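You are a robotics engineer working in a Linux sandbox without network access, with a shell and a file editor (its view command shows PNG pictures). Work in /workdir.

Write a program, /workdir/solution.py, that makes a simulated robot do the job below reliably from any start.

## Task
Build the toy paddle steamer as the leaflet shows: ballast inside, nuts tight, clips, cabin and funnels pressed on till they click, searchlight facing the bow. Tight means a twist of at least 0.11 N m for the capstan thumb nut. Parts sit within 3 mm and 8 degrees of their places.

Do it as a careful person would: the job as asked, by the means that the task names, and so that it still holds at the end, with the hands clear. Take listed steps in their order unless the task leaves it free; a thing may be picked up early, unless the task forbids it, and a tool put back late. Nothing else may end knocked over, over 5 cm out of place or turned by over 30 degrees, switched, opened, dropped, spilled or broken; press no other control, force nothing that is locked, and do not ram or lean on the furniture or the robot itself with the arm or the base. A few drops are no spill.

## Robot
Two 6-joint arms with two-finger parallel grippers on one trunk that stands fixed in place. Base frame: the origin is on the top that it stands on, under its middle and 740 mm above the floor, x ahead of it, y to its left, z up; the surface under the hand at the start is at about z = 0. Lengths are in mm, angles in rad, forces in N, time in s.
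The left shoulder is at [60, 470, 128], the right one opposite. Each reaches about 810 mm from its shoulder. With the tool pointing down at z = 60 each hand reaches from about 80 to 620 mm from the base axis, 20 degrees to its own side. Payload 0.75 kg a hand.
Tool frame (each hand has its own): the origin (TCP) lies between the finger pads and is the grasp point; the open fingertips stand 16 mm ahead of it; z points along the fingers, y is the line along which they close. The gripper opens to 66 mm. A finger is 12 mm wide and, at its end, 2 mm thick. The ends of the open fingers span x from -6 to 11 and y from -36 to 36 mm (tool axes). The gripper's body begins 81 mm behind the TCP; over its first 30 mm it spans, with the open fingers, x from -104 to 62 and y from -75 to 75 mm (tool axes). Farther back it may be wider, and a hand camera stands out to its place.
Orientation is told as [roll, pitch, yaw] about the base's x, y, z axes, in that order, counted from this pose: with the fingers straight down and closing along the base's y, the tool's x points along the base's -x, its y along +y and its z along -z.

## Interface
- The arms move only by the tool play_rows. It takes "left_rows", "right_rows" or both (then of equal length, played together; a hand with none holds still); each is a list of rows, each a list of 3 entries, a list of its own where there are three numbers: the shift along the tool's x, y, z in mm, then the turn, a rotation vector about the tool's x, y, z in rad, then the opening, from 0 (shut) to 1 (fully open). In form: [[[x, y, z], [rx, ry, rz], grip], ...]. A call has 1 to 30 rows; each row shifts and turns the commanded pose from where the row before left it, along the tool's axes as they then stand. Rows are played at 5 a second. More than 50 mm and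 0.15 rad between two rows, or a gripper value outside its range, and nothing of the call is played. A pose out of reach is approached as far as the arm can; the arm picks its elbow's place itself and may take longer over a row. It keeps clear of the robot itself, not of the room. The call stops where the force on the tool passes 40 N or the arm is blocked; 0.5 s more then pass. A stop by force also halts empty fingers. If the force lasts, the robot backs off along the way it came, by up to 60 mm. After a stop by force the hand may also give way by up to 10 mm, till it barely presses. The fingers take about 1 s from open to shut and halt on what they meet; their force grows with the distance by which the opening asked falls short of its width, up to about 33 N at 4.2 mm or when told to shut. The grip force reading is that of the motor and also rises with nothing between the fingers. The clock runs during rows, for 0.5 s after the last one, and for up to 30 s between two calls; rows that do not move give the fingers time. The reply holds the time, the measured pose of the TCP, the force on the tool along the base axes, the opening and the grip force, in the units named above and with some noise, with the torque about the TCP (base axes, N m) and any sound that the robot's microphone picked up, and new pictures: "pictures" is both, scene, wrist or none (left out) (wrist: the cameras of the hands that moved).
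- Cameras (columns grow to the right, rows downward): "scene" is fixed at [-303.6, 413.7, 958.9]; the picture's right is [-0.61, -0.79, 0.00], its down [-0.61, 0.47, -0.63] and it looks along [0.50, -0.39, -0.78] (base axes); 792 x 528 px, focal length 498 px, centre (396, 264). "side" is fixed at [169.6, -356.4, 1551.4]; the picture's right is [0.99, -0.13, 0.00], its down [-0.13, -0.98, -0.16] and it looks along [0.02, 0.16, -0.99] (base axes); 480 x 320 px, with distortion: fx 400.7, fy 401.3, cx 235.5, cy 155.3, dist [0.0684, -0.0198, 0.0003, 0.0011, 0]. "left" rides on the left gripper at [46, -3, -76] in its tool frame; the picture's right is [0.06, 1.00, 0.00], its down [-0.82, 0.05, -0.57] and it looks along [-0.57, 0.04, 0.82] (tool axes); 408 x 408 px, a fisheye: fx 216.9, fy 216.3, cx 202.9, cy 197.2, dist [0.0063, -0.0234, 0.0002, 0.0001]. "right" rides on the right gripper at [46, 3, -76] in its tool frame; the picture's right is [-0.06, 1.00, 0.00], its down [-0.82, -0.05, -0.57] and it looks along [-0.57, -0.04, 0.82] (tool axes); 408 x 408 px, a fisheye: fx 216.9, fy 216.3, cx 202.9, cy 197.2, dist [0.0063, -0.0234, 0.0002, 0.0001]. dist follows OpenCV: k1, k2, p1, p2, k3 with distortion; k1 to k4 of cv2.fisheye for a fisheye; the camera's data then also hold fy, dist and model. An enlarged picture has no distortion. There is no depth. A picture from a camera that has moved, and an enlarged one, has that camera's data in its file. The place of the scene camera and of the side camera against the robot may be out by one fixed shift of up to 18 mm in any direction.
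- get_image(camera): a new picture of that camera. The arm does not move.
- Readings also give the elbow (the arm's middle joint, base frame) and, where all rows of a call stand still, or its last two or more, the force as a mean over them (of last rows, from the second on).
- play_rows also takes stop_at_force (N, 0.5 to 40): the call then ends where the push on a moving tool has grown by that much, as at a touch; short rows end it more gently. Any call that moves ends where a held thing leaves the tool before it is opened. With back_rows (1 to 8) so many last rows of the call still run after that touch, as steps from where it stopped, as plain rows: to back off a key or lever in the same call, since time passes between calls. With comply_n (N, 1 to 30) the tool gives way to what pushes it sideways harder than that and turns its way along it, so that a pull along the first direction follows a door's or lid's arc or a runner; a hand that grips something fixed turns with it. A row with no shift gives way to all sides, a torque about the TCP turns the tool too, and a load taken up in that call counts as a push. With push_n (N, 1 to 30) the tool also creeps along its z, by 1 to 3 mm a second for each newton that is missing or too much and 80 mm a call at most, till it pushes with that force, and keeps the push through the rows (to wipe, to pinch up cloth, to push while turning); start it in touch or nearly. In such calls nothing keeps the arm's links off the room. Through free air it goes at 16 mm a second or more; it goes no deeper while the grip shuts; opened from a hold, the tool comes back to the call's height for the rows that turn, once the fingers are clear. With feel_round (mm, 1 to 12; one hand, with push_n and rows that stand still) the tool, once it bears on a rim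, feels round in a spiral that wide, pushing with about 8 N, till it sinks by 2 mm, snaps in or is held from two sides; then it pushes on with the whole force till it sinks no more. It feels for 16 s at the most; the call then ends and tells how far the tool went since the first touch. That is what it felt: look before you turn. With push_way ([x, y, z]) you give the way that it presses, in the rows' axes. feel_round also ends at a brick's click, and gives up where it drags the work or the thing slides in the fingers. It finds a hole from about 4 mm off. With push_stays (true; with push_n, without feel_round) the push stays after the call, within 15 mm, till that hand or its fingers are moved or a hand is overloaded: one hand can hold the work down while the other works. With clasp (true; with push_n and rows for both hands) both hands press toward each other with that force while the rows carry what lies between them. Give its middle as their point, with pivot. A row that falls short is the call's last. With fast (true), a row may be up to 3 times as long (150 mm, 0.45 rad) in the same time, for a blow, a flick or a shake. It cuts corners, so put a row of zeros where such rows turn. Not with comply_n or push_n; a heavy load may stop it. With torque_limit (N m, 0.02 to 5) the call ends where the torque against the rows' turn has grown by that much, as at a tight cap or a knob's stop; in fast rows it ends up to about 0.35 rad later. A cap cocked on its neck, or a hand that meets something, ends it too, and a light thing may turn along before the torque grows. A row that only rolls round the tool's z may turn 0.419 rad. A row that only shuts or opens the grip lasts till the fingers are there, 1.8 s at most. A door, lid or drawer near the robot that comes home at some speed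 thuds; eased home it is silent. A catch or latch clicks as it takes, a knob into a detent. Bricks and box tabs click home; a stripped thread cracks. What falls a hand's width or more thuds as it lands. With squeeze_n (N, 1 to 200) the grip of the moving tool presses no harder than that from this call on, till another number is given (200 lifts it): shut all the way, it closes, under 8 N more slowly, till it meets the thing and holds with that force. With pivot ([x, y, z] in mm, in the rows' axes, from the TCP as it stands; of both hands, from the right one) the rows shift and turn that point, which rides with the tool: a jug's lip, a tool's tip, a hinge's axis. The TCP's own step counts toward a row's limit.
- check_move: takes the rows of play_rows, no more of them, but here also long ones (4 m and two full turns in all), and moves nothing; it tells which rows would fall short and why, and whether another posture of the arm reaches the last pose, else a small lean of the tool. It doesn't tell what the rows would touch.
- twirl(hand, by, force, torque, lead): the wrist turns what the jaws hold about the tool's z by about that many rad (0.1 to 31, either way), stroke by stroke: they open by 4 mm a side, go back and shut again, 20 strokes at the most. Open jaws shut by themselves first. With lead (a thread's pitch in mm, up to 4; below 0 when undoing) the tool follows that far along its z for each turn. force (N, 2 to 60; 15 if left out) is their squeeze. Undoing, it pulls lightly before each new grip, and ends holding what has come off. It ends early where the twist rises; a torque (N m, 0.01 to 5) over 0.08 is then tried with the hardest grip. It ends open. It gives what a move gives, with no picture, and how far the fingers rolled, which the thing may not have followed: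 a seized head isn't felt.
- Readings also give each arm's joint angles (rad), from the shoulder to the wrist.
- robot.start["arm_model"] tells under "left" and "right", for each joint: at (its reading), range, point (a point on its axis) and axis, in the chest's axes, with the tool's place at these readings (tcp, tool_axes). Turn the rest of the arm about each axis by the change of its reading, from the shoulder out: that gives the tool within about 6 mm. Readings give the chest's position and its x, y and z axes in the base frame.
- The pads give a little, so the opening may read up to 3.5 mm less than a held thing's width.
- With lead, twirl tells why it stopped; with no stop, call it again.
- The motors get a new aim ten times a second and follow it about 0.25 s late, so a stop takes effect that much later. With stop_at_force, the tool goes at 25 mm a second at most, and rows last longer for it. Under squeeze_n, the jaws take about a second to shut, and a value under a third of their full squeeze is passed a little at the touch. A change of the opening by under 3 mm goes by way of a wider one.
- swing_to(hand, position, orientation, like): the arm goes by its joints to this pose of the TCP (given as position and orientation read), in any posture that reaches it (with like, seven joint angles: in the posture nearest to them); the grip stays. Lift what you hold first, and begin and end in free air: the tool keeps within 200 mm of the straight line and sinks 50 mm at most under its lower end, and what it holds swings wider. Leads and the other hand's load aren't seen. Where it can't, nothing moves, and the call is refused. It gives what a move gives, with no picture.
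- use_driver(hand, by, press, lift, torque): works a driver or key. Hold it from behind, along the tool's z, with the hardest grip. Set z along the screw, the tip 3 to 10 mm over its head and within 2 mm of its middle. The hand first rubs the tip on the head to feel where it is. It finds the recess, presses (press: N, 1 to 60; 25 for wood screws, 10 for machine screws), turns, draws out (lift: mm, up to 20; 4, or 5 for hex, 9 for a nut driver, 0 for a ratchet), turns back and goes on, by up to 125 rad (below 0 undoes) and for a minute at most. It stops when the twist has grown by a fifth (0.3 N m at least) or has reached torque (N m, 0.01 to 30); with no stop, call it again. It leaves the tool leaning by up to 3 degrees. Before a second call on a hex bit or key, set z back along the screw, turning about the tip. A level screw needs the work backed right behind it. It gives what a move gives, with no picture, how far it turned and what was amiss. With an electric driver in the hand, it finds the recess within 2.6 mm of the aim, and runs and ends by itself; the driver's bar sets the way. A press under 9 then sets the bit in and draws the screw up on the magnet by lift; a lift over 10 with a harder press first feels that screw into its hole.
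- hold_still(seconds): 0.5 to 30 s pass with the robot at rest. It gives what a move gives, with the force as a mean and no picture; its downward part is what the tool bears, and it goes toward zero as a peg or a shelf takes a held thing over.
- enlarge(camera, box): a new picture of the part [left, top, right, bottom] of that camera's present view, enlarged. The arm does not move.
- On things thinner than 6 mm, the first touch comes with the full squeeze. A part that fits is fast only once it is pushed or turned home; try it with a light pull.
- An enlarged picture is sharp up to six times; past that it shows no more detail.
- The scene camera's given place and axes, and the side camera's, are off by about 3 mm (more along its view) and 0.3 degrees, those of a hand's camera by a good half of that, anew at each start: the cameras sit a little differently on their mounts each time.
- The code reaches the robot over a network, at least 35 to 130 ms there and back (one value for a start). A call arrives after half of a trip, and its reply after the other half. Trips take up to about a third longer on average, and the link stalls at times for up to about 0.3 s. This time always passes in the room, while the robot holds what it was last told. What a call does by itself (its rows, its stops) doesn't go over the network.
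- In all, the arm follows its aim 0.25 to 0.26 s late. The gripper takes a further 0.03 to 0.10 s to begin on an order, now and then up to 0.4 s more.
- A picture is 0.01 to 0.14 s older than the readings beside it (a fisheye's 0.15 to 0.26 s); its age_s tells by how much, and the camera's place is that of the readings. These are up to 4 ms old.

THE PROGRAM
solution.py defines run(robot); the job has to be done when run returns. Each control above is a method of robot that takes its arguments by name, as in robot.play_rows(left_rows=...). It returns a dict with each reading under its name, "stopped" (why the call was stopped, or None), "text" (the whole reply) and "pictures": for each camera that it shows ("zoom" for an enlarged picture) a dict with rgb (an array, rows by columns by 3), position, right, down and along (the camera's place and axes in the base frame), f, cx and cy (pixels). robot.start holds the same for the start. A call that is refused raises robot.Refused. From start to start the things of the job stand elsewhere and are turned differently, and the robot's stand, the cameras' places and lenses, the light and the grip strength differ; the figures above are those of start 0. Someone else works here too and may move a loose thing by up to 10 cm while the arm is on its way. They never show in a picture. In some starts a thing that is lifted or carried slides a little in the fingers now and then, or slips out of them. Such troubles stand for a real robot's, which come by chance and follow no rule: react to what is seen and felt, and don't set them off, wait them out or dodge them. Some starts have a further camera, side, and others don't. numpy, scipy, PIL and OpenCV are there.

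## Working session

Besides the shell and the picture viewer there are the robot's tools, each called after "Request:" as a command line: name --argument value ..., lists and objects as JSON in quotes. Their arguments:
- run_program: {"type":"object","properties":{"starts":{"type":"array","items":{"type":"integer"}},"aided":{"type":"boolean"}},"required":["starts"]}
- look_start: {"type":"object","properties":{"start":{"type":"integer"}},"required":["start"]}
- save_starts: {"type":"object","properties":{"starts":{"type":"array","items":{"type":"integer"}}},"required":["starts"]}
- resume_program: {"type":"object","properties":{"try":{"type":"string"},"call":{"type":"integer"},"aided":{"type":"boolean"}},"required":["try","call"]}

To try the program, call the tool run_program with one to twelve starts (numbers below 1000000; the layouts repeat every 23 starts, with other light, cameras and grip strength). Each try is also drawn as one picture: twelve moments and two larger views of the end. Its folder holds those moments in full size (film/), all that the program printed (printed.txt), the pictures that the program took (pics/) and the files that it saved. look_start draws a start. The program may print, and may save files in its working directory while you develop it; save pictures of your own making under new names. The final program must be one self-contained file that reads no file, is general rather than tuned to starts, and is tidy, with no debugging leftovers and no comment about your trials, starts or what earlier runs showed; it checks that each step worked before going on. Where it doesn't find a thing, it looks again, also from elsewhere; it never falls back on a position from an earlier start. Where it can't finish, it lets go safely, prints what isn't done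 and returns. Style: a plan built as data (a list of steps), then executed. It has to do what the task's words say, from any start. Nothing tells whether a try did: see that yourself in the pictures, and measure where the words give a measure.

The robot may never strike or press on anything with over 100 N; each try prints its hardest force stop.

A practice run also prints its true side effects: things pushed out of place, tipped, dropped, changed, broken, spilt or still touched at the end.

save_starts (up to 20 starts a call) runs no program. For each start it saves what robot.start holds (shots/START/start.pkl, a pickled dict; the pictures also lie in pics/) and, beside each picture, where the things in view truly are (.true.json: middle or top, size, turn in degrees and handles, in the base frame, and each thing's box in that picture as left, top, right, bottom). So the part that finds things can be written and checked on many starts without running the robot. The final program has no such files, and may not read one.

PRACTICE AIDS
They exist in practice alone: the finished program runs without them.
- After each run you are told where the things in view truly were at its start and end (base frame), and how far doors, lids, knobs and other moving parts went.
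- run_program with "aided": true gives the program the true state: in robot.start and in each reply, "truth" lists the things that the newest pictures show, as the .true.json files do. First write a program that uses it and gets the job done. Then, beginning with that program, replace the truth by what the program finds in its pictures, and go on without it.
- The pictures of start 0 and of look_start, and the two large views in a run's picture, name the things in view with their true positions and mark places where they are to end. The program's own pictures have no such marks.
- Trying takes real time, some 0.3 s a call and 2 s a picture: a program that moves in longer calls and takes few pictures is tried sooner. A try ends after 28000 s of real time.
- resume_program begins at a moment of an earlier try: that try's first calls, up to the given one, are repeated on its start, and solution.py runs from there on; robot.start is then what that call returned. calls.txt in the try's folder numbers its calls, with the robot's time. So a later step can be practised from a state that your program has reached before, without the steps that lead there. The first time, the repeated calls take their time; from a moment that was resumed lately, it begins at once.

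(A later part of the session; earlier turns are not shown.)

```bash
cd /workdir && cat src/f_bench.py src/g_survey.py
```

```text
# ---------------------------------------------------------------- what is where, and the ways round it

POSTS = np.array([(0, 0, 52, 45), (0, 0, 42, 100), (-15, 0, 24, 500),      # the robot's own: x, y, radius, top
                  (60, 470, 112, 25), (60, 470, 64, 200), (60, -470, 112, 25), (60, -470, 64, 200)], float)
KEEP_OUT = 114.0, 80.0   # radius and top of the space round its own shoulder that a hand is not let into
ALCOVE = np.array([[-420.0, -312.0], [375.0, 988.0]])   # the table's corners, between walls, from the fittings tray
SHELF_HEIGHT = 640.0
SURE, DOUBTFUL = 0.68, 0.6   # scores of a thing that need not be looked at again, and of one that should be
LEANS = np.array([0, 10, -10, 20, -20, 30, -30, 40, -40, 50, -50]) * DEG


def distance_to(cells):
    """How far each cell of the table is from the nearest of these, in mm."""
    return 5 * np.minimum(cv2.distanceTransform((~cells).astype(np.uint8), cv2.DIST_L2, 3), 200)


def on_map(values, points):
    """A map of the table, read at some points."""
    return sample(values.astype(np.float32), (points[..., 1::-1] - TABLE[0, 0, 1::-1]) / 5)


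def hand_balls(opening):
    """Balls (x, y, z, radius in the tool's frame) that cover the hand."""
    sections = [(16.7, -1.5, 9, 0, 1, 0), (9, -4.5, 10.5, 0.7, 5, 0.3), (0, -8, 12, 1.5, 10, 1), (-10, -11, 13, 3, 15, 2),
                (-23, -15, 15, 5, 21, 3), (-38, -22, 25, 6, 24, 4), (-55, -28, 28, 7, 28, 6)]
    fingers = [(x, side * (opening / 2 + y), z, r) for z, x0, x1, y0, y1, r in sections
               for x in np.linspace(x0, x1, 3 if z > -20 else 4) for y in (y0, y1) for side in (1, -1)]
    body = [(x, y, -89, 14) for x in np.linspace(-27, 54, 5) for y in np.linspace(-67, 67, 8)]
    bump = [(x, y, -97, 16) for x in (-50, -72, -94) for y in (-18, 0, 18)]
    return np.array(fingers + body + bump + [(52, 0, -84, 22), (0, 0, -135, 50), (0, 0, -200, 45)])


def grasp_pose(name, yaw, lean):
    """The tool's pose in the frame of a part that it holds."""
    kind = KINDS[name]
    pad = 0.0 if name == "nut" else 3.0
    return at(0, 0, kind.height, yaw) @ pose(axes=rot([0, lean, 0]) @ DOWNWARD) @ at(-pad, 0, kind.deep - FINGER_LENGTH)


def roomy_opening(name):
    return min(KINDS[name].width + (8 if name == "ballast" else 11), FULL_OPENING)


def variants(name):
    """Turns about z that leave a part as it is."""
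    order = 24 if name == "crown" else KINDS[name].order or 24
    return np.array([at(yaw=k * 2 * PI / order) for k in range(order)])


class Bench:
    """The things on the table, and which of its cells have been seen bare."""

    def __init__(self):
        self.things, self.walls = [], np.array([[-100.0, -570.0], [670.0, 570.0]])
        self.bare = np.zeros(TABLE.shape[:2], bool)
        self.clutter = np.full(TABLE.shape[:2], 999.0, np.float32)
        self.shunned = []

    def named(self, name):
        return [thing for thing in self.things if thing.name == name]

    def loose(self):
        return [thing for thing in self.things if thing.name in PARTS and thing.place is None]

    def screens(self, without=()):
        return [thing.screen for thing in self.things if thing not in without and thing.score >= 0.5]

    def wanted(self):
        return [name for name in PARTS if sum(thing.score >= SURE for thing in self.named(name)) < KINDS[name].count]

    def likeliest(self, name):
        """The loose parts of a kind, without the rivals that are left over."""
        ranked = sorted(self.named(name), key=lambda thing: (thing.place is None, -thing.score))
        return [thing for thing in ranked[:KINDS[name].count] if thing.place is None]

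    def lacks(self, name):
        return not any(thing.score >= SURE for thing in self.likeliest(name))

    def search(self, view, screens=(), region=None, names=None):
        """Look for the parts that are missing or in doubt, large ones first; the likeliest and one rival are kept."""
        names = self.wanted() if names is None else names
        for group in (PARTS[:4], PARTS[4:]):
            sure = [thing for thing in self.things if thing.score >= SURE]
            found = [thing for name in group if name in names for thing in hunt(view, name, sure, screens, region)
                     if self.on_table(thing.middle, 20, 0)]
            doubtful = [thing for thing in self.things if thing.score < SURE]
            self.things = sure
            for thing in sorted(found + doubtful, key=lambda thing: -thing.score):
                kin = self.named(thing.name)
                needed = len(kin) < KINDS[thing.name].count
                rival = len(kin) == KINDS[thing.name].count and thing.score > max(0.55, min(other.score for other in kin) - 0.15)
                if thing.score > 0.4 and (needed or rival) and not any(
                        thing.overlaps(other) for other in self.things if not other.name.endswith("tray")):
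                    self.things.append(thing)

    def mark_bare(self, view, screens=()):
        on_tray = np.zeros(self.bare.shape, bool)
        for tray in self.named("hull tray") + self.named("fittings tray"):
            on_tray |= np.all(np.abs(apply(inv(tray.T), TABLE)[..., :2]) < (156, 141), axis=-1)
        small = view.shrunk(view.size[0] / 800)
        pixels = small.project(TABLE)
        wood, grey = (sample(small.paint(name), pixels) > 0.3 for name in ("wood", "grey"))
        bare = (wood | (grey & on_tray & (sample(small.paint("black"), pixels) < 0.9))) & small.shows(pixels)
        bare &= norm(TABLE - view.T[:3, 3]) < 2 * view.T[2, 3]
        bare[bare] = in_sight(view, TABLE[bare], screens)
        self.bare |= bare

    def unexplained(self, margin, least):
        """Patches, at least so many cells wide, that were neither seen bare nor lie at a known thing."""
        cells = ~self.bare & (self.clearance(TABLE + UP * 12, trays=False, clutter=False, doubts=False) > margin)
        return cv2.morphologyEx(cells.astype(np.uint8), cv2.MORPH_OPEN, np.ones((least, least))) > 0

    def mark_clutter(self):
        """Whatever else stands at the back of the table is taken to be tall."""
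        self.clutter = distance_to(self.unexplained(25, 6) & (TABLE[..., 0] > self.walls[1, 0] - 125))

    def to_walls(self, points):
        return np.minimum((self.walls[1] - points[..., :2]).min(axis=-1), points[..., 1] - self.walls[0, 1])

    @staticmethod
    def to_posts(points):
        return np.min([np.maximum(norm(points[..., :2] - (x, y)) - radius, points[..., 2] - top) for x, y, radius, top in POSTS], axis=0)

    def on_table(self, points, from_walls, from_posts):
        return (self.to_walls(points) > from_walls) & (self.to_posts(points) > from_posts) & (points[..., 0] > self.walls[0, 0])

    def elbow_room(self, arm, q):
        return self.to_walls(arm.chain.elbow_corners(q)).min(axis=-1) - 32

    @staticmethod
    def own_room(arm, q):
        """How far the hand, open and where the robot reckons it to be, is from the space that it is not let into."""
        tools, balls = arm.chain.forward(q - arm.offsets), hand_balls(FULL_OPENING)
        points = balls[:, :3] @ np.swapaxes(tools[..., :3, :3], -1, -2) + tools[..., None, :3, 3]
        beyond = np.stack([norm(points[..., :2] - arm.chain.shoulder[:2]), points[..., 2]], axis=-1) - KEEP_OUT
        return np.min(norm(np.maximum(beyond, 0)) + np.minimum(beyond.max(axis=-1), 0) - balls[:, 3], axis=-1)

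    def clearance(self, points, without=(), trays=True, clutter=True, doubts=True):
        """The distance from points to the nearest thing, post or wall; exact up to 60 mm."""
        flat = points.reshape(-1, 3)
        room = np.min([self.to_walls(flat), self.to_posts(flat), SHELF_HEIGHT - flat[:, 2]], axis=0)
        if clutter:
            room = np.minimum(room, np.maximum(on_map(self.clutter, flat) - 5, flat[:, 2] - 170))
        for thing in self.things:
            if thing in without or (thing.name.endswith("tray") and not trays) or (thing.score < SURE and not doubts):
                continue
            local = apply(inv(thing.T), flat)
            low, high = thing.mesh.boxes[:, 0].min(axis=0), thing.mesh.boxes[:, 1].max(axis=0)
            near = np.flatnonzero(norm(np.maximum(np.maximum(low - local, local - high), 0)) < np.minimum(room, 60))
            room[near] = np.minimum(room[near], thing.distance(flat[near]))
        return room.reshape(points.shape[:-1])

    def margins(self, tools, balls, without=()):
        """For each tool pose, the room that each ball has."""
        points = balls[:, :3] @ np.swapaxes(tools[..., :3, :3], -1, -2) + tools[..., None, :3, 3]
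        return np.minimum(self.clearance(points, without), points[..., 2] + 2) - balls[:, 3]

    def costs(self, arm, tools, opening, rise, without=()):
        """How awkward it is to come down onto each tool pose: near the joints' limits or things, or tried in vain."""
        tools = np.array(tools)
        flat = tools.reshape(-1, 4, 4)
        stages = np.repeat(flat[:, None], 3, axis=1)
        stages[..., 2, 3] += [0, min(rise, 25), rise]
        q = arm.chain.solve(stages)
        room = np.minimum(arm.chain.room(q), np.nan_to_num(self.elbow_room(arm, q)) / 150).min(axis=1)
        cost = np.where(room > 0.03, (np.maximum(0.3 - room, 0) / 0.15) ** 2, np.inf)
        fit = np.flatnonzero(np.isfinite(cost))
        if len(fit):
            balls = hand_balls(opening)
            margin = self.margins(stages[fit, :2], balls, without).min(axis=1)
            wanted = 3 + 0.7 * np.minimum(balls[:, 3], 10)
            cost[fit] += np.sum(0.4 * np.clip(1 - margin / wanted, 0, 1) ** 2 + 3 * np.maximum(-margin, 0), axis=1)
            cost[fit] += 0.03 * q[fit, 0, 5] ** 2 + 0.3 * np.maximum(4 - self.own_room(arm, q[fit]).min(axis=1), 0) ** 2
        for T in self.shunned:
            alike = norm((flat - T)[:, :3, :3].reshape(-1, 9)) < 0.4, np.abs(flat[:, :3, 1] @ T[:3, 1]) > 0.95
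            cost += 4 * (norm(flat[:, :3, 3] - T[:3, 3]) < 25) * np.sum(alike, axis=0)
        return cost.reshape(tools.shape[:-2])

    def grasp_costs(self, arm, name, T, rise, without=(), leans=LEANS):
        """Costs by lean and yaw of holding a part at pose T."""
        grasps = np.array([[grasp_pose(name, yaw, lean) for yaw in KINDS[name].yaws] for lean in leans])
        costs = self.costs(arm, T @ grasps, roomy_opening(name), rise, without)
        return costs + (leans[:, None] / (20 * DEG)) ** 2 + 6 * KINDS[name].spare

    def route(self, arm, goal, load, leeway):
        """Joint angles from here to the goal, as low as leaves room for the hand and what it carries.

        Where no way has all the room that is wanted, the best may fall short of it by the leeway.
        """
        balls = hand_balls(FULL_OPENING)
        balls = balls if load is None else np.r_[balls, load]
        start, best = arm.q, None
        ends = self.margins(arm.chain.forward(np.array([start, goal])), balls).min(axis=1)
        for swing_in, height, pull_in in itertools.product((0, 1), (0, 150, 190, 230, 270, 310, 350), (1.0, 0.8, 1.4)):
            corners = [raised(arm.chain, q, height, pull_in) for q in (start, goal)]
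            inward = [q + (np.clip(q[0], *sorted(-np.sign(arm.chain.shoulder[1]) * np.array([0.35, 1.0]))) - q[0]) * np.eye(6)[0]
                      for q in corners]
            corners = [start, corners[0], *inward * swing_in, corners[1], goal]
            legs = [steps(arm.chain, a, b) for a, b in zip(corners, corners[1:])]
            path = np.concatenate([steps(arm.chain, a, b, 0.5) for a, b in zip(corners, corners[1:])])
            tools = arm.chain.forward(path)
            away = norm(tools[:, None, :2, 3] - arm.chain.forward(np.array([start, goal]))[:, :2, 3])
            lowest = (tools[:, 2:3, :3] @ balls[:, :3].T)[:, 0].min(axis=1) + tools[:, 2, 3]
            needed = np.minimum(np.min(ends - 4 + 0.5 * away, axis=1), 25)
            spare = min(np.min(self.margins(tools, balls).min(axis=1) - needed),
                        np.min(lowest - np.minimum(1.2 * away.min(axis=1), 100)),
                        3 * (self.elbow_room(arm, path).min() - min(self.elbow_room(arm, np.array([start, goal])).min() - 2, 10)))
            if best is None or spare > best[0]:
                best = spare, np.concatenate([np.r_[leg, leg[-1:]] for leg, a in zip(legs, corners) if norm(leg[-1] - a) > 1e-6] or legs)
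            if spare >= 0:
                break
        if best[0] < 0: log("route", spare=best[0], start=start, goal=goal, side=arm.side)  # dev
        if best[0] < -leeway:
            raise NoWay("there is no clear way for the arm")
        return best[1]

    def viewpoints(self, arm, point, distance, leans=(0, 15, -15, 30, -30, 45, -45)):
        """Joint angles from which the hand's camera sees a point beyond the fingertips, and their leans."""
        turns = [(yaw, lean * DEG) for lean in leans for yaw in np.arange(16) * PI / 8]
        stand_off = at(*(-arm.mount[:3, 3] - distance * unit(np.array([-0.08, 0, 1]))))
        tools = np.array([at(*point, yaw) @ pose(axes=rot([0, lean, 0]) @ DOWNWARD) @ stand_off for yaw, lean in turns])
        q = arm.chain.solve(tools)
        fit = np.flatnonzero((arm.chain.room(q) > 0.08) & (self.elbow_room(arm, q) > 15))
        fit = fit[self.margins(tools[fit], hand_balls(FULL_OPENING)).min(axis=1) > 30] if len(fit) else fit
        return q[fit], np.abs(turns)[fit, 1]

    def relay_spots(self, thing, arms):
        """Bare places that these arms reach, the best first; for each, the poses in which the thing has room there."""
        floor = np.minimum(self.side_room(TABLE, thing), distance_to(self.unexplained(10, 4)))
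        grid, order = TABLE[40:134:2, ::2].reshape(-1, 3), KINDS[thing.name].order
        yaws = np.arange(0, 360 / order, 30) * DEG if order in (1, 2, 4) else np.zeros(1)
        rim = thing.mesh.points[np.argmax(thing.mesh.points[:, :2] @ circle(1, 16).T, axis=0)]
        footprint = np.r_[rim, (rim + np.roll(rim, 1, axis=0)) / 2, thing.mesh.spots[:50]]
        room = np.array([on_map(floor, grid[:, None] + apply(at(yaw=yaw), footprint)).min(axis=1) for yaw in yaws])
        reach = np.array([norm(grid[:, :2] - arm.chain.shoulder[:2]) for arm in arms])
        worth = np.minimum(room.max(axis=0), 45) - 0.4 * np.maximum(reach.max(axis=0) - 490, 0) - 0.4 * np.maximum(260 - reach.min(axis=0), 0)
        worth = worth - 0.01 * norm(grid - thing.T[:3, 3]) - 1000 * (room.max(axis=0) < 6)
        for _ in range(6):
            best = np.argmax(worth)
            if worth[best] > -100:
                yield [at(*grid[best, :2], floor_level(grid[best], self.things), yaw) for yaw in yaws[room[:, best] >= 6]]
            worth[norm(grid - grid[best]) < 45] = -1000

    def side_room(self, points, without):
        """The level distance from points on a floor to whatever stands on it."""
        room = np.minimum(self.to_walls(points) - 40, self.to_posts(points))
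        for thing in self.things:
            boxes = thing.mesh.boxes[thing.mesh.boxes[:, 1, 2] > 5] if thing.name.endswith("tray") else thing.mesh.boxes
            local = apply(inv(thing.T), points)[..., None, :2]
            if thing is not without:
                room = np.minimum(room, norm(np.maximum(np.maximum(boxes[:, 0, :2] - local, local - boxes[:, 1, :2]), 0)).min(axis=-1))
        return room


def raised(chain, q, height, pull_in):
    """The posture with the tool lifted to a height, and its reach scaled as asked or as far as needed."""
    T = chain.forward(q)
    if T[2, 3] >= height and pull_in == 1:
        return q
    out = (T[:3, 3] - chain.shoulder) * [1, 1, 0]
    for share in np.arange(np.clip(pull_in, min(280 / norm(out), 1), max(400 / norm(out), 1)), 0.5, -0.04):
        lift = chain.solve(pose(T[:3, 3] - (1 - share) * out + max(height - T[2, 3], 0) * UP, T[:3, :3]), q)
        if chain.room(lift) > min(chain.room(q), 0.1) - 0.03:
            return lift
    return q - [0, 0.3, 0, 0, 0, 0]


def steps(chain, a, b, share=1.0):
    """Joint angles from a to b, without a, no farther apart than a share of the longest row."""
    tools = chain.forward(np.linspace(a, b, 9))
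    length = max(norm(np.diff(tools[:, :3, 3], axis=0)).max() / 44, norm(np.diff(tools[:, :3, :3], axis=0).reshape(8, 9)).max() / 0.195)
    return np.linspace(a, b, int(8 * length / share) + 2)[1:]


# ---------------------------------------------------------------- survey and calibration

class Calibration:
    """The arms' joint offsets and the hull's pose that best explain what the hands' cameras saw of the hull."""

    def __init__(self, arms, hull):
        self.arms, self.hull, self.guess = arms, hull, hull.T
        self.sightings, self.unknowns = [], np.zeros(6 * len(arms) + 3)
        self.mounts = {arm: firmness(1.5, 1.5, 0.15, 0.15) for arm in arms}

    def fit_mount(self, arm, view):
        """Where the camera sits on the hand, from the open fingertips in its picture."""
        tips = [(mesh, inv(arm.mount) @ at(y=side * FULL_OPENING / 2)) for mesh, side in zip(FINGERTIPS, (1, -1))]
        view = copy.copy(view)
        view.T = arm.mount
        fit = Fit([view], tips, arm.mount, self.mounts[arm], reach=(4, 3, 2, 1, 0.7))
        if fit.support > 0.8:
            arm.mount = arm.mount @ inv(fit.T) @ arm.mount
            self.mounts[arm] = self.mounts[arm] + fit.information * 0.2

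    def add(self, arm, view):
        """Take in a picture of the hull, if the hull shows clearly in it."""
        self.fit_mount(arm, view)
        view.T = arm.camera(view.told + arm.offsets)
        view.balance()
        rated = []
        for spread in (0, 4, 8):
            for x, y in circle(spread * DEG, 1 + 2 * spread):
                start = view.T @ pose(axes=rot([x, y, 0])) @ inv(view.T) @ self.hull.T
                fit = Fit([view], alone(self.hull.mesh), start, firmness(40, 20, 6, 10), screens=view.fingers,
                          reach=(14, 10, 7, 5, 3, 2, 1.5), count=250)
                paint, share = paint_match(view, self.hull.mesh, fit.T, view.fingers)
                rated.append((min(fit.support, paint + 0.2) * (share > 0.3 and fit.seen >= 100), fit))
            score, fit = max(rated, key=lambda item: item[0])
            if score > 0.8:
                break
        log("sighting", score=score, support=fit.support, paint=paint_match(view, self.hull.mesh, fit.T, view.fingers), spread=spread)  # dev
        if score < 0.7:
            return False
        lever = np.linalg.inv(np.eye(6) + np.pad(np.cross(np.eye(3), view.T[:3, 3] - fit.T[:3, 3]), ((0, 3), (3, 0))))
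        spread = 3 * lever @ np.linalg.inv(fit.information + firmness(40, 20, 6, 10)) @ lever.T
        spread += np.linalg.inv(firmness(0.5, 0.5, 0.15, 0.15))
        self.sightings.append((arm, view.told, inv(fit.T) @ view.T, np.linalg.inv(np.linalg.cholesky(spread))))
        self.solve()
        if np.any(np.abs(arm.offsets) > 4 * OFFSET_SPREAD):
            self.sightings.pop()
            self.solve()
            return False
        return True

    def misses(self, unknowns):
        hull = nudged(self.guess, np.r_[unknowns[-3:-1], 0, 0, 0, unknowns[-1]])
        offsets = dict(zip(self.arms, unknowns[:-3].reshape(-1, 6)))
        misses = [weigh @ gap(hull @ camera, arm.camera(told + offsets[arm])) for arm, told, camera, weigh in self.sightings]
        misses = [miss / (1 + np.mean(miss ** 2) / 9) ** 0.25 for miss in misses]
        return np.concatenate(misses + [unknowns / np.r_[np.tile(OFFSET_SPREAD, len(self.arms)), 12, 12, 0.5 * DEG]])

    def solve(self):
        self.unknowns = least_squares(self.misses, self.unknowns, x_scale="jac").x
        self.hull.T = nudged(self.guess, np.r_[self.unknowns[-3:-1], 0, 0, 0, self.unknowns[-1]])
        for arm, offsets in zip(self.arms, self.unknowns[:-3].reshape(-1, 6)):
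            arm.offsets = offsets
```

```bash
cd /workdir && cat dev/lg.py && cat /tmp/tail.py; sed -n 1,140p src/c_vision.py
```

```text
exec(open('/workdir/dev/lib.py').read())
def entries(folder):
    out=[]
    with open(f'/workdir/runs/{folder}/log.pkl','rb') as f:
        while True:
            try: out.append(pickle.load(f))
            except (EOFError,pickle.UnpicklingError): return out
def view_of(kw):
    v=View.__new__(View);d=dict(kw['view']);v.rgb=cv2.imdecode(d.pop('jpg'),1)[...,::-1].copy();v.fingers=list(zip(FINGERS,d.pop('fingerT')));v.__dict__.update(d);v.cache={};return v
def picture(tag,kw,size=None,lines=True):
    v=view_of(kw);k=size/v.size[0]
    im=cv2.resize(v.rgb,None,fx=k,fy=k,interpolation=cv2.INTER_CUBIC if k>1 else cv2.INTER_AREA)
    if not lines: return im
    bodies=[]
    if 'things' in kw: bodies=[(MESHES[n],T) for n,T,s in kw['things']]
    elif 'T' in kw: bodies=[(MESHES[kw.get('name','hull')],kw['T'])]
    held=[(MESHES[kw['hname']],kw['held'])] if 'held' in kw else []
    for b in bodies:
        try: draw(v,[b],v.fingers+held+[x for x in bodies if x is not b and x[0] not in (MESHES['hull tray'],MESHES['fittings tray'])],k,im,count=500)
        except Exception as e: pass
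    for b in held: draw(v,[b],v.fingers,k,im,col=(255,0,255),count=500)
    if 'things' in kw and tag in('scene','inspect'):
        for n,T,s in kw['things']:
            u=v.project(T[:3,3])*k
            if np.all(np.abs(u)<5000): cv2.putText(im,f'{n} {s:.2f}',(int(u[0])+8,int(u[1])+18),0,.45,(255,255,0),1,cv2.LINE_AA)
    return im
if __name__=='__main__' and len(sys.argv)>2 and sys.argv[0].endswith('lg.py'):
    # lg.py folder n1 n2 ... | folder:n ...
    n=sum(a.isdigit() for a in sys.argv[1:]);ims=[];folder=None;cache={};lines=True;W=1600
    for a in sys.argv[1:]:
        if a=='raw': lines=False;continue
        if a.startswith('w='): W=int(a[2:]);continue
        if '_start' in a: folder=a;continue
        if folder not in cache: cache[folder]=entries(folder)
        cols=min(n,{4:2 if W<1300 else 4,5:3,6:3,9:3}.get(n,4));a=max(i for i in range(int(a)+1) if 'view' in cache[folder][i][1]);tag,kw=cache[folder][a];im=picture(tag,kw,min(W//cols,1600 if tag=='scene' else 800),lines=lines)
        cv2.putText(im,f'{folder[:3]}/{folder[9:]} #{a} {tag}',(5,15),0,.5,(255,255,255),1,cv2.LINE_AA);ims.append(im)
    h,w=ims[0].shape[:2]
    ims=[cv2.resize(i,(w,h),interpolation=cv2.INTER_AREA) for i in ims];ims+=[ims[0]*0]*(-len(ims)%cols)
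    cv2.imwrite('/workdir/pics/m.png',np.vstack([np.hstack(ims[i:i+cols]) for i in range(0,len(ims),cols)])[...,::-1])
def pic(path):
    d=json.load(open(path.replace('.png','.json')));d['rgb']=cv2.imread(path)[...,::-1].copy();return d
class Fake:
    def __init__(s,folder,n): s.f,s.n=folder,n
    def get_image(s,camera): return dict(pictures=dict(scene=pic(f'{s.f}/pics/{s.n:03d}_scene.png')))
    def enlarge(s,camera,box): s.n+=1;return dict(pictures=dict(zoom=pic(f'{s.f}/pics/{s.n:03d}_zoom.png')))
def restored(folder,state,shot=None):
    g=dict(globals());exec(open('/workdir/dev/logs.py').read(),g);folder='/workdir/runs/'+folder
    n=None if shot is None else sorted(int(os.path.basename(p)[:-10]) for p in glob.glob(folder+'/pics/*_scene.png'))[shot]
    job=g['load_state'](Fake(folder,n),folder,state)
    if shot is None: return job
    job.make_way=lambda *a:None
    for a in job.arms: a.told=job.parking(a)-a.offsets
    return job,job.scene_view(0,0)

def run(robot):
    import types
    job=load_state(Counted(robot),'/workdir/runs/031_start91',7)
    for a in job.arms: a.read(robot.start);a.forget_aim();a.opening=1.0
    nut=min(job.bench.named('nut'),key=lambda t:abs(t.T[0,3]-420));nut.T=at(100.2,31.85,0)
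    thing,arm,grasp,width,relay=job.plan(PLAN[7],[nut])
    goal=arm.chain.solve(lifted(thing.T@grasp,job.pick_rise('nut')))
    path=job.bench.route(arm,goal,None,20)
    p=robot.get_image(camera="scene")["pictures"]["scene"]
    d=np.array([70,50,10.])-p["position"];z=d@np.array(p["along"])
    u,v=p["cx"]+p["f"]*(d@np.array(p["right"]))/z,p["cy"]+p["f"]*(d@np.array(p["down"]))/z
    ims=[]
    for k in range(0,len(path),3):
        arm.follow(path[k:k+3],rest=1)
        q=robot.enlarge(camera="scene",box=[int(u-90),int(v-60),int(u+90),int(v+60)])["pictures"]["zoom"]
        im=cv2.resize(np.asarray(q["rgb"])[...,2::-1],(300,200)).copy()
        cv2.putText(im,str(arm.tool[:3,3].round().astype(int).tolist()),(2,14),0,.5,(0,255,255),1);ims.append(im)
    ims+=[ims[0]*0]*(-len(ims)%4)
    cv2.imwrite('/workdir/pics/m.png',np.vstack([np.hstack(ims[i:i+4]) for i in range(0,len(ims),4)])) if False else cv2.imwrite('m.png',np.vstack([np.hstack(ims[i:i+4]) for i in range(0,len(ims),4)]))
    print(arm.side,arm.chain.forward(path)[:,:3,3].round().astype(int).tolist())


# ---------------------------------------------------------------- pictures and model fitting

TABLE = np.stack(np.meshgrid(np.arange(-120.0, 730, 5), np.arange(-700.0, 701, 5), [0.0], indexing="ij"), axis=-1)[:, :, 0]
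PAINTS = {   # ranges of View.colours, counted from the table's wood
    "wood": [(-0.5, 0.3), (-0.04, 0.07), (-0.12, 0.06)],
    "tan": [(-0.3, 0.45), (-0.09, 0.05), (-0.22, 0.06)],
    "grey": [(-0.6, 0.15), (-0.19, -0.09), (0.17, 0.33)],
    "white": [(-0.45, 1.0), (-0.18, -0.05), (0.12, 0.32)],
    "steel": [(-0.9, 0.7), (-0.19, 0.0), (0.06, 0.32)],
    "lens": [(-0.5, 1.0), (-0.2, 0.0), (-0.15, 0.32)],
    "glass": [(-0.5, 0.6), (-0.5, -0.18), (0.25, 0.6)],
    "black": [(-4.0, -0.42), (-0.22, 0.03), (-0.02, 0.4)],
    "any": [(-4.0, 0.3), (-0.5, 0.2), (-0.4, 0.7)],
    "blue": [(-2.0, 0.4), (-1.0, -0.2), (0.36, 1.2)],
    "red": [(-2.0, 0.2), (0.28, 2.0), (-0.15, 0.4)],
    "orange": [(-0.8, 0.4), (0.18, 0.7), (-1.2, -0.14)],
    "brown": [(-1.3, -0.3), (0.07, 0.4), (-0.4, 0.06)],
    "yellow": [(-1.2, 0.4), (-0.1, 0.16), (-2.5, -0.3)],
    "green": [(-2.0, 0.1), (-1.5, -0.25), (-0.6, 0.05)],
}


class View:
    """A picture, its lens, and the camera's pose T."""

    def __init__(self, picture, wood=None):
        self.rgb, self.wood = np.asarray(picture["rgb"])[..., :3], wood
        axes = np.array([picture["right"], picture["down"], picture["along"]], float).T
        self.T = pose(picture["position"], Rotation.from_matrix(axes).as_matrix())
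        self.focal = np.array([picture["f"], picture.get("fy", picture["f"])])
        self.centre = np.array([picture["cx"], picture["cy"]]) - 0.5
        self.model = picture.get("model")
        self.dist = picture.get("dist")
        self.size = np.array(self.rgb.shape[1::-1])
        self.cache = {}

    def lens(self, X):
        """Pixels of points given in the camera's frame."""
        if self.model == "fisheye":
            r = np.hypot(X[..., 0], X[..., 1]) + 1e-9
            angle = np.minimum(np.arctan2(r, X[..., 2]), 1.5)
            bent = angle * (1 + sum(k * angle ** (2 * i + 2) for i, k in enumerate(self.dist)))
            flat = X[..., :2] * (bent / r)[..., None]
        else:
            flat = X[..., :2] / np.maximum(X[..., 2:], 1e-3)
            if self.model:
                r2 = np.minimum(np.sum(flat ** 2, axis=-1, keepdims=True), 1.0)
                flat = flat * (1 + self.dist[0] * r2 + self.dist[1] * r2 ** 2)
        return flat * self.focal + self.centre

    def project(self, points):
        return self.lens(apply(inv(self.T), points))

    def rays(self, pixels):
        pixels = np.asarray(pixels, float)
        flat = (pixels - self.centre) / self.focal
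        for _ in range(6):
            if self.model == "fisheye":
                angle = norm(flat)[..., None]
                X = np.concatenate([unit(flat) * np.sin(angle), np.cos(angle)], axis=-1)
            else:
                X = np.concatenate([flat, np.ones_like(flat[..., :1])], axis=-1)
            flat = flat + (pixels - self.lens(X)) / self.focal
        return unit(X) @ self.T[:3, :3].T

    def on_level(self, pixels, z):
        rays = self.rays(pixels)
        return self.T[:3, 3] + rays * ((z - self.T[2, 3]) / np.minimum(rays[..., 2:], -1e-3))

    def shows(self, pixels, margin=3):
        inside = np.all((pixels >= margin) & (pixels <= self.size - 1 - margin), axis=-1)
        return inside & (norm((pixels - self.centre) / self.focal) < 1.0) if self.model == "fisheye" else inside

    def scale(self, point):
        """Pixels per mm at a point."""
        X = apply(inv(self.T), point)
        return self.focal[0] / max(norm(X) if self.model == "fisheye" else X[2], 1.0)

    def box(self, points, margin):
        """The part of this picture to enlarge so as to see some points, with a margin in mm."""
        pixels = self.project(points)
        low, high = pixels.min(axis=0), pixels.max(axis=0)
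        share = np.max((high - low + 2 * margin * self.scale(np.mean(points, axis=0))) / self.size)
        half = np.clip(share, 1 / 6, 1) * self.size / 2
        middle = np.clip((low + high) / 2, half, self.size - half)
        return [int(round(v)) for v in np.r_[middle - half, middle + half]]

    def crop(self, point, radius):
        """The part of this view within a radius (mm) of a point."""
        middle, half = self.project(point), 1.15 * radius * self.scale(point) + 4
        low = np.clip(middle - half, 0, self.size - 16).astype(int)
        high = np.clip(middle + half, low + 16, self.size).astype(int)
        part = copy.copy(self)
        part.rgb, part.centre, part.size, part.cache = self.rgb[low[1]:high[1], low[0]:high[0]], self.centre - low, high - low, {}
        return part

    def shrunk(self, factor):
        if factor < 1.2:
            return self
        small = copy.copy(self)
        small.size, small.cache = np.maximum(np.round(self.size / factor).astype(int), 8), {}
        small.rgb = cv2.resize(self.rgb, tuple(small.size.tolist()), interpolation=cv2.INTER_AREA)
        ratio = small.size / self.size
        small.focal, small.centre = self.focal * ratio, (self.centre + 0.5) * ratio - 0.5
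        return small

    def mixed(self, name, floor, mixture):
        if name not in self.cache:
            logs = np.log(cv2.GaussianBlur(self.rgb.astype(np.float32), (0, 0), 0.7) + floor)
            self.cache[name] = logs @ np.array(mixture, np.float32)
        return self.cache[name]

    @property
    def tones(self):
        """Log brightness and two colour contrasts for edges; colour weighs more, since shadows have none."""
        return self.mixed("tones", 25, [[0.33, 1.2, -0.6], [0.34, -1.2, -0.6], [0.33, 0, 1.2]])

    @property
    def colours(self):
        """Log brightness, log red over green, log blue over green."""
        return self.mixed("colours", 4, [[0.33, 1, 0], [0.34, -1, -1], [0.33, 0, 1]])

    def paint(self, name):
        """How well each pixel fits a paint, or either of two, from 0 to 1."""
        if " or " in name:
            return np.maximum(*map(self.paint, name.split(" or ")))
        if name not in self.cache:
            low, high = np.float32(np.transpose(PAINTS[name]) + self.wood)
            off = np.maximum(np.maximum(low - self.colours, self.colours - high), 0)
            self.cache[name] = np.exp(-(off ** 2) @ np.float32([50, 500, 250]))
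        return self.cache[name]

    def balance(self):
        """Take the table's wood, the warmest of what is bright there, as the colour reference of this camera."""
        small = self.shrunk(self.size[0] / 400)
        points = TABLE[TABLE[..., 0] >= 0][::7]
        pixels = small.project(points[norm(points - self.T[:3, 3]) < 2 * self.T[2, 3]])
        colours = sample(small.colours, pixels[small.shows(pixels)])
```

```bash
cd /workdir && sed -n 140,380p src/c_vision.py; cat dev/logs.py dev/run11.py
```

```text
        colours = sample(small.colours, pixels[small.shows(pixels)])
        colours = colours[colours[:, 0] > np.percentile(colours[:, 0], 90) - 0.55]
        warmth = colours[:, 1] - colours[:, 2]
        self.wood = np.median(colours[warmth > np.percentile(warmth, 92) - 0.12], axis=0)
        return self.wood


def sample(image, pixels):
    count = pixels.size // 2
    rows = np.resize(pixels.astype(np.float32), (count // 256 + 1, 256, 2))
    values = cv2.remap(image, rows[..., 0], rows[..., 1], cv2.INTER_LINEAR, borderMode=cv2.BORDER_REPLICATE)
    return values.reshape((-1,) + image.shape[2:])[:count].reshape(pixels.shape[:-1] + image.shape[2:])


class Outline:
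    """Points on the edges of posed bodies that a view can see, with their pixels and normals."""

    def __init__(self, view, bodies, screens=(), count=350):
        eye = view.T[:3, 3]
        start, run, piece, dent, rounding = [], [], [], [], []
        for mesh, T in bodies:
            sight = apply(inv(T), eye) - mesh.start
            left, right = np.sum(sight * mesh.left, axis=1) > 0, np.sum(sight * mesh.right, axis=1) > 0
            drawn = np.flatnonzero((left != right) | (mesh.sharp & left))
            start.append(apply(T, mesh.start[drawn]))
            run.append(mesh.run[drawn] @ T[:3, :3].T)
            piece.append(drawn)
            core = mesh.core[drawn]
            flank = unit(np.cross(sight[drawn], mesh.run[drawn]))
            flank *= -np.sign(np.sum(flank * core, axis=1))[:, None]
            dent.append((core + np.where((left != right)[drawn, None], flank, -unit(core))) @ T[:3, :3].T)
            rounding.append(np.full((len(drawn), 1), mesh.rounding))
        start, run, piece, dent, rounding = (np.concatenate(v) for v in (start, run, piece, dent, rounding))
        a, b = view.project(start), view.project(start + run)
        length = norm(b - a) * (view.shows(a, -20) & view.shows(b, -20))
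        total = np.r_[0, np.cumsum(length)]
        self.spacing = max(total[-1] / count, 2.0)
        marks = np.arange(self.spacing / 2, total[-1], self.spacing)
        i = np.searchsorted(total, marks) - 1
        part = (marks - total[i]) / length[i]
        points = start[i] + run[i] * part[:, None]
        rounded = points + dent[i] * rounding[i]
        pixels = view.project(rounded)
        seen = view.shows(pixels)
        for mesh, T in list(screens) + list(bodies):
            back = inv(T)
            seen[seen] = ~mesh.hides(apply(back, eye), apply(back, points[seen]))
        self.points, self.pixels = rounded[seen], pixels[seen]
        self.piece, self.part, self.dent = piece[i][seen], part[seen], dent[i][seen]
        self.along = unit(b - a)[i][seen]
        self.normals = self.along[:, ::-1] * [1, -1]

    def sides(self):
        """Which of eight ways each point faces, away from the middle."""
        outward = self.normals * np.sign(np.sum(self.normals * (self.pixels - self.pixels.mean(axis=0)), axis=1))[:, None]
        return np.round(np.arctan2(outward[:, 1], outward[:, 0]) * 4 / PI).astype(int) % 8

    def contrasts(self, view, reach):
        """Offsets along each normal, and strengths, of the picture's strongest edges there."""
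        steps = np.arange(-reach - 2, reach + 3)
        line = self.pixels[:, None] + self.normals[:, None] * steps[None, :, None]
        tones = sum(sample(view.tones, line + self.along[:, None] * k) for k in (-1.5, 0, 1.5)) / 3
        slope = norm(tones[:, 2:] - tones[:, :-2])
        before, here, after = slope[:, :-2], slope[:, 1:-1], slope[:, 2:]
        peak = here * ((here >= before) & (here > after))
        offset = steps[2:-2] + 0.5 * (before - after) / np.minimum(before - 2 * here + after, -1e-6)
        best = np.argsort(-peak, axis=1)[:, :4]
        return np.take_along_axis(offset, best, 1), np.take_along_axis(peak, best, 1)


def edge_weight(strength):
    return strength ** 2 / (strength ** 2 + 0.07 ** 2)


def pull(offsets, strengths, moved, blur):
    """Softly match each outline point to its edges: where it is drawn to, and how firmly."""
    like = edge_weight(strengths) * np.sqrt(strengths / (strengths.max(axis=1, keepdims=True) + 1e-9))
    like = like * np.exp(-0.5 * np.minimum(((offsets - moved[:, None]) / blur) ** 2, 60))
    total = like.sum(axis=1)
    return np.sum(like * offsets, axis=1) / (total + 1e-12), total / (total + 0.25)


def motion_rows(view, outline, origin):
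    """How far each outline point moves along its normal per step of its body about the origin."""
    grad = np.stack([np.sum((view.project(outline.points + 0.01 * e) - outline.pixels) * outline.normals, axis=1)
                     for e in np.eye(3)], axis=1) / 0.01
    return np.c_[grad, np.cross(outline.points - origin, grad)]


def firmness(xy, z, tilt, yaw):
    """Information matrix for these standard deviations (mm and degrees)."""
    return np.diag(1 / np.array([xy, xy, z, tilt * DEG, tilt * DEG, yaw * DEG]) ** 2)


def firmness_in(frame, origin, spreads):
    """Information about a body's origin, from standard deviations (mm and degrees) in another frame."""
    A = np.kron(np.eye(2), frame[:3, :3].T)
    A[:3, 3:] = frame[:3, :3].T @ np.cross(np.eye(3), frame[:3, 3] - origin).T
    A /= (np.array(spreads) * [1, 1, 1, DEG, DEG, DEG])[:, None]
    return A.T @ A


class Fit:
    """A body's pose T from the edges in some views, with its information.

    support is the share of the outline that the pictures bear out; all_round weighs each of its sides alike.
    """

    def __init__(self, views, bodies, T, belief, prior=None, screens=(), reach=(3.0, 1.5, 0.8), count=350):
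        prior = T if prior is None else prior
        self.support, self.all_round, self.seen, self.information = 0.0, 0.0, 0, np.zeros((6, 6))
        for width in reach:
            parts, sides = [], []
            for view in views:
                outline = Outline(view, [(mesh, T @ local) for mesh, local in bodies], screens, count)
                if len(outline.points) >= 8:
                    scale = view.scale(outline.points[np.argmin(norm(outline.points - view.T[:3, 3]))])
                    pixels = int(np.clip(np.ceil(width * scale), 3, 30))
                    parts.append((motion_rows(view, outline, T[:3, 3]), *outline.contrasts(view, pixels), pixels,
                                  np.hypot(0.35, 0.15 * scale), min(outline.spacing / 12, 1.0)))
                    sides.append(outline.sides())
            if not parts:
                break
            step, away = np.zeros(6), gap(T, prior)
            for share in (0.5, 0.4, 0.3, 0.25, 0.2, 0.2):
                H, g, matches = np.zeros((6, 6)), np.zeros(6), []
                for J, offsets, strengths, pixels, noise, worth in parts:
                    aim, weight = pull(offsets, strengths, J @ step, max(share * pixels, 2 * noise))
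                    matches.append(weight)
                    weight = weight * worth / noise ** 2
                    H += J.T @ (J * weight[:, None])
                    g += J.T @ (weight * aim)
                step = np.linalg.solve(H + belief, g + belief @ away)
            T = nudged(T, step)
            matches = np.concatenate(matches)
            self.support, self.seen, self.information = float(matches.mean() / 0.8), len(matches), H
            sides = np.concatenate(sides)
            shares = [matches[sides == side] for side in range(8)]
            self.all_round = float(np.mean([share.mean() for share in shares if len(share) > 0.02 * len(sides)]) / 0.8)
        self.T = T


def alone(mesh):
    return [(mesh, np.eye(4))]


def edge_maps(view):
    """Edge strength in eight directions."""
    if "edges" not in view.cache:
        gx, gy = (cv2.Sobel(view.tones, cv2.CV_32F, *order) / 4 for order in ((1, 0), (0, 1)))
        xx, xy, yy = (np.sum(a * b, axis=2) for a, b in ((gx, gx), (gx, gy), (gy, gy)))
        view.cache["edges"] = maps = []
        for c, s in np.float32(circle(1, 16)[:8]):
            facing = np.maximum(c * c * xx + 2 * c * s * xy + s * s * yy, 0)
            maps.append(cv2.GaussianBlur(edge_weight(np.sqrt(facing)) * (facing / (xx + yy + 1e-9)) ** 3, (0, 0), 0.7))
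    return view.cache["edges"]


def facing_spots(view, mesh, T, count):
    """Points on a body's faces that are turned to the camera, with their paints."""
    sight = unit(apply(inv(T), view.T[:3, 3]) - mesh.spots)
    chosen = np.flatnonzero(np.sum(sight * mesh.spot_normals, axis=1) > np.linspace(0, 7, len(sight)) % 1)[:count]
    return apply(T, mesh.spots[chosen]), mesh.spot_paint[chosen]


def in_sight(view, points, screens):
    seen = view.shows(view.project(points), 1)
    for mesh, T in screens:
        back = inv(T)
        seen[seen] = ~mesh.hides(apply(back, view.T[:3, 3]), apply(back, points[seen]))
    return seen


def paint_match(view, mesh, T, screens=()):
    """How well the picture shows the body's paints, and which share of the body is in sight."""
    points, paints = facing_spots(view, mesh, T, 80)
    seen = in_sight(view, points, screens)
    if not seen.any():
        return 0.0, 0.0
    pixels, paints = view.project(points[seen]), paints[seen]
    total = sum(sample(view.paint(name), pixels[paints == name]).sum() for name in set(paints))
    return float(total / len(pixels)), float(seen.mean())


def flag_turned(view, T, screens, span):
    """The pennant's pose T, turned about its tube by up to span degrees to where the picture shows its flag."""
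    turns = np.arange(-span, span + 1) * DEG
    points = np.array([apply(T @ at(yaw=turn), FLAG) for turn in turns])
    tube = Mesh(peg("red", 6.5, 0, 18))
    seen = in_sight(view, points.reshape(-1, 3), list(screens) + [(tube, T)]).reshape(len(turns), -1)
    red = np.mean(seen * (sample(view.paint("red"), view.project(points)) - 0.4), axis=1)
    return T @ at(yaw=turns[np.argmax(np.convolve(red, [1, 2, 3, 2, 1], "same") - 0.5 * np.abs(turns))])


def spill(view, mesh, T, paint):
    """How much of the picture just outside the body has this paint too."""
    pixels = view.project(apply(T, mesh.points))
    ways = circle(1, 32)
    halo = pixels[np.argmax(pixels @ ways.T, axis=0)] + ways * 3 * view.scale(T[:3, 3])
    return float(sample(view.paint(paint), (halo + np.roll(halo, 1, axis=0)) / 2).mean())


def slide(view, mesh, poses, radius, peaks=1, rivals=1):
    """Slide poses level by up to radius (mm). For each peak of edge and paint match, the best (score, pose)."""
    middle, grain = apply(poses[0], mesh.middle), max(mesh.radius / 25, 0.8)
    view = view.crop(middle, radius + mesh.radius).shrunk(grain * view.scale(middle))
    r = int(min(radius * view.scale(middle), 100)) + 1
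    maps = dict(enumerate(edge_maps(view)), **{name: view.paint(name) for name in set(mesh.spot_paint)})
    maps = {key: np.pad(image, 2 * r) for key, image in maps.items()}

    def mean_shifted(keys, pixels):
        inside = view.shows(pixels, -r)
        cells = np.round(pixels[inside]).astype(int) + r
        return sum((maps[key][v:v + 2 * r + 1, u:u + 2 * r + 1] for key, (u, v) in zip(keys[inside], cells)),
                   np.zeros((2 * r + 1, 2 * r + 1), np.float32)) / max(len(cells), 0.6 * len(pixels), 8)

    wide = copy.copy(view)
    wide.centre, wide.size = view.centre + r, view.size + 2 * r
    scores = []
    for T in poses:
        outline = Outline(wide, [(mesh, T)], count=120)
        bins = np.round(np.arctan2(outline.normals[:, 1], outline.normals[:, 0]) * 8 / PI).astype(int) % 8
        points, paints = facing_spots(view, mesh, T, 40)
        scores.append(mean_shifted(bins, outline.pixels - r) * (0.2 + 0.8 * mean_shifted(paints, view.project(points))))
    scores, found = np.array(scores), []
    near = int(min(0.5 * mesh.radius, 30) * view.scale(middle)) + 1
    for _ in range(peaks):
        v, u = np.unravel_index(np.argmax(scores.max(axis=0)), scores.shape[1:])
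        low = np.maximum([v - near, u - near], 0)
        patch, rank = scores[:, low[0]:v + near + 1, low[1]:u + near + 1], []
        best = patch.max(axis=(1, 2))
        tops = np.flatnonzero((best >= np.roll(best, 1)) & (best >= np.roll(best, -1)))
        for k in tops[np.argsort(-best[tops])][:rivals]:
            moved = (low + np.unravel_index(np.argmax(patch[k]), patch[k].shape))[::-1] - r
            centre = apply(poses[k], mesh.middle)
            shift = view.on_level(view.project(centre) + moved, centre[2]) - centre
            rank.append((float(best[k]), pose(poses[k][:3, 3] + shift, poses[k][:3, :3])))
        found.append(rank)
        patch[:] = 0
    return found
import pickle,time,traceback,os,sys
np.set_printoptions(precision=2,suppress=True,linewidth=200)
STATE=dict(calls=0,t=0.0)
def say(*a):
    with open('log.txt','a') as f: print(*a,file=f)
class Counted:
    def __init__(s,robot): s._r=robot
    def __getattr__(s,k):
        v=getattr(s._r,k)
        if not callable(v) or k=='Refused': return v
        def call(**kw):
            STATE['calls']+=1;r=v(**kw);STATE['t']=r.get('time_s',STATE['t'])
            if r.get('stopped'): say('   STOPPED',k,r['stopped'][:150],[(x,r[x]) for x in r if x.endswith(('position','_force','angles')) and x[:5] in('left_','right') and 'grasp' not in x and (x[:4] in str(list(kw)) or x[:4] in str(kw.get('hand')))])
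            extra=[l for l in r.get('text','').splitlines() if (k in('play_rows',) or l.startswith('heard')) and not l.startswith(('left_','right_','time_s','chest','left joints allow','right joints allow','stops so far','stopped in','head pan'))]
            if extra: say('   TEXT',' / '.join(extra)[:300],k,STATE['calls'])
            return r
        return call
def log(tag,**kw):
    line=' '.join(f'{k}={(np.array(v).round(2).tolist() if isinstance(v,(np.ndarray,list,float,tuple)) else v)}'.replace(', ',',') for k,v in kw.items() if k not in('view','things','T','tool','held'))
    if 'things' in kw: kw['things']=[(t.name,t.T,t.score) for t in kw['things']]
    if 'view' in kw:
        v=kw['view'];kw['view']={k:x for k,x in v.__dict__.items() if k not in('rgb','cache','fingers','robot')}
        kw['view']['fingerT']=[T for _,T in getattr(v,'fingers',[])]
        kw['view']['jpg']=cv2.imencode('.jpg',v.rgb[...,::-1],[cv2.IMWRITE_JPEG_QUALITY,96,cv2.IMWRITE_JPEG_SAMPLING_FACTOR,cv2.IMWRITE_JPEG_SAMPLING_FACTOR_444])[1]
    STATE['n']=STATE.get('n',-1)+1
    say(f"#{STATE['n']} t{STATE['t']:.0f} c{STATE['calls']} {tag} {line}")
    with open('log.pkl','ab') as f: pickle.dump((tag,kw),f)
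def save_state(job,k):
    d=dict(arms=[{x:v for x,v in a.__dict__.items() if x in('mount','told_mount','offsets','opening','wood','aim','edges','heading','told','width','force')} for a in job.arms],
      things=[(t.name,t.T,t.score,t.place,[l for l,x in job.fitted.items() if x is t]) for t in job.bench.things],bare=job.bench.bare,clutter=job.bench.clutter,walls=job.bench.walls,shift=job.scene_shift,calls=STATE['calls'],step=k,sprung=job.sprung())
    pickle.dump(d,open(f'state{k}.pkl','wb'));say(f'== step {k} {PLAN[k].label if k<len(PLAN) else ""} call {STATE["calls"]} t {STATE["t"]:.0f} cpu {time.process_time():.0f}')
def load_state(robot,folder,k):
    import types
    d=pickle.load(open(f'{folder}/state{k}.pkl','rb'));job=Builder(types.SimpleNamespace(start=pickle.load(open(f'{folder}/start.pkl','rb'))));job.robot.robot=robot
    for a,x in zip(job.arms,d['arms']): a.__dict__.update(x)
    for n,T,s,p,l in d['things']:
        t=Thing(n,T,s);t.place=p;job.bench.things.append(t)
        for x in l: job.fitted[x]=t
    job.bench.bare,job.bench.clutter,job.scene_shift=d['bare'],d['clutter'],d['shift'];job.hull=job.fitted['hull'];job.bench.walls=d.get('walls',job.bench.walls);job.unheard=job.sprung()-d.get('sprung',0);STATE['calls']=d['calls']
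    return job
def guarded(f):
    def run(robot):
        try: f(robot)
        except Exception as e:
            say(traceback.format_exc());print('FAILED',repr(e)[:150],traceback.extract_tb(e.__traceback__)[-1][1:3])
        print(f'cpu {time.process_time():.0f} mem',__import__('resource').getrusage(0).ru_maxrss//1024)
    return run
def trace(a):
    with open('trace.pkl','ab') as f: pickle.dump(dict(c=STATE['calls'],t=STATE['t'],side=a.side,told=a.told,aim=getattr(a,'aim',None),edges=np.array(getattr(a,'edges',0)),force=a.force,torque=a.reply.get(a.side+'_wrist_torque'),width=a.width,tool=a.tool,grasp=a.reply.get(a.side+'_grasp_force')),f)
@guarded
def run(robot):
    pickle.dump(dict(robot.start),open('start.pkl','wb'));job=Builder(Counted(robot))
    job.survey()
    say([(t.name,t.T[:2,3].round().tolist(),round(t.score,2)) for t in job.bench.things],job.bench.wanted())
    for k,step in enumerate(PLAN+LAST_LOOK):
        save_state(job,k);job.do(step)
    save_state(job,k+1);job.stand_clear();print('done; unheard',job.unheard,'snaps',job.robot.snaps,'pops',job.robot.pops)
```

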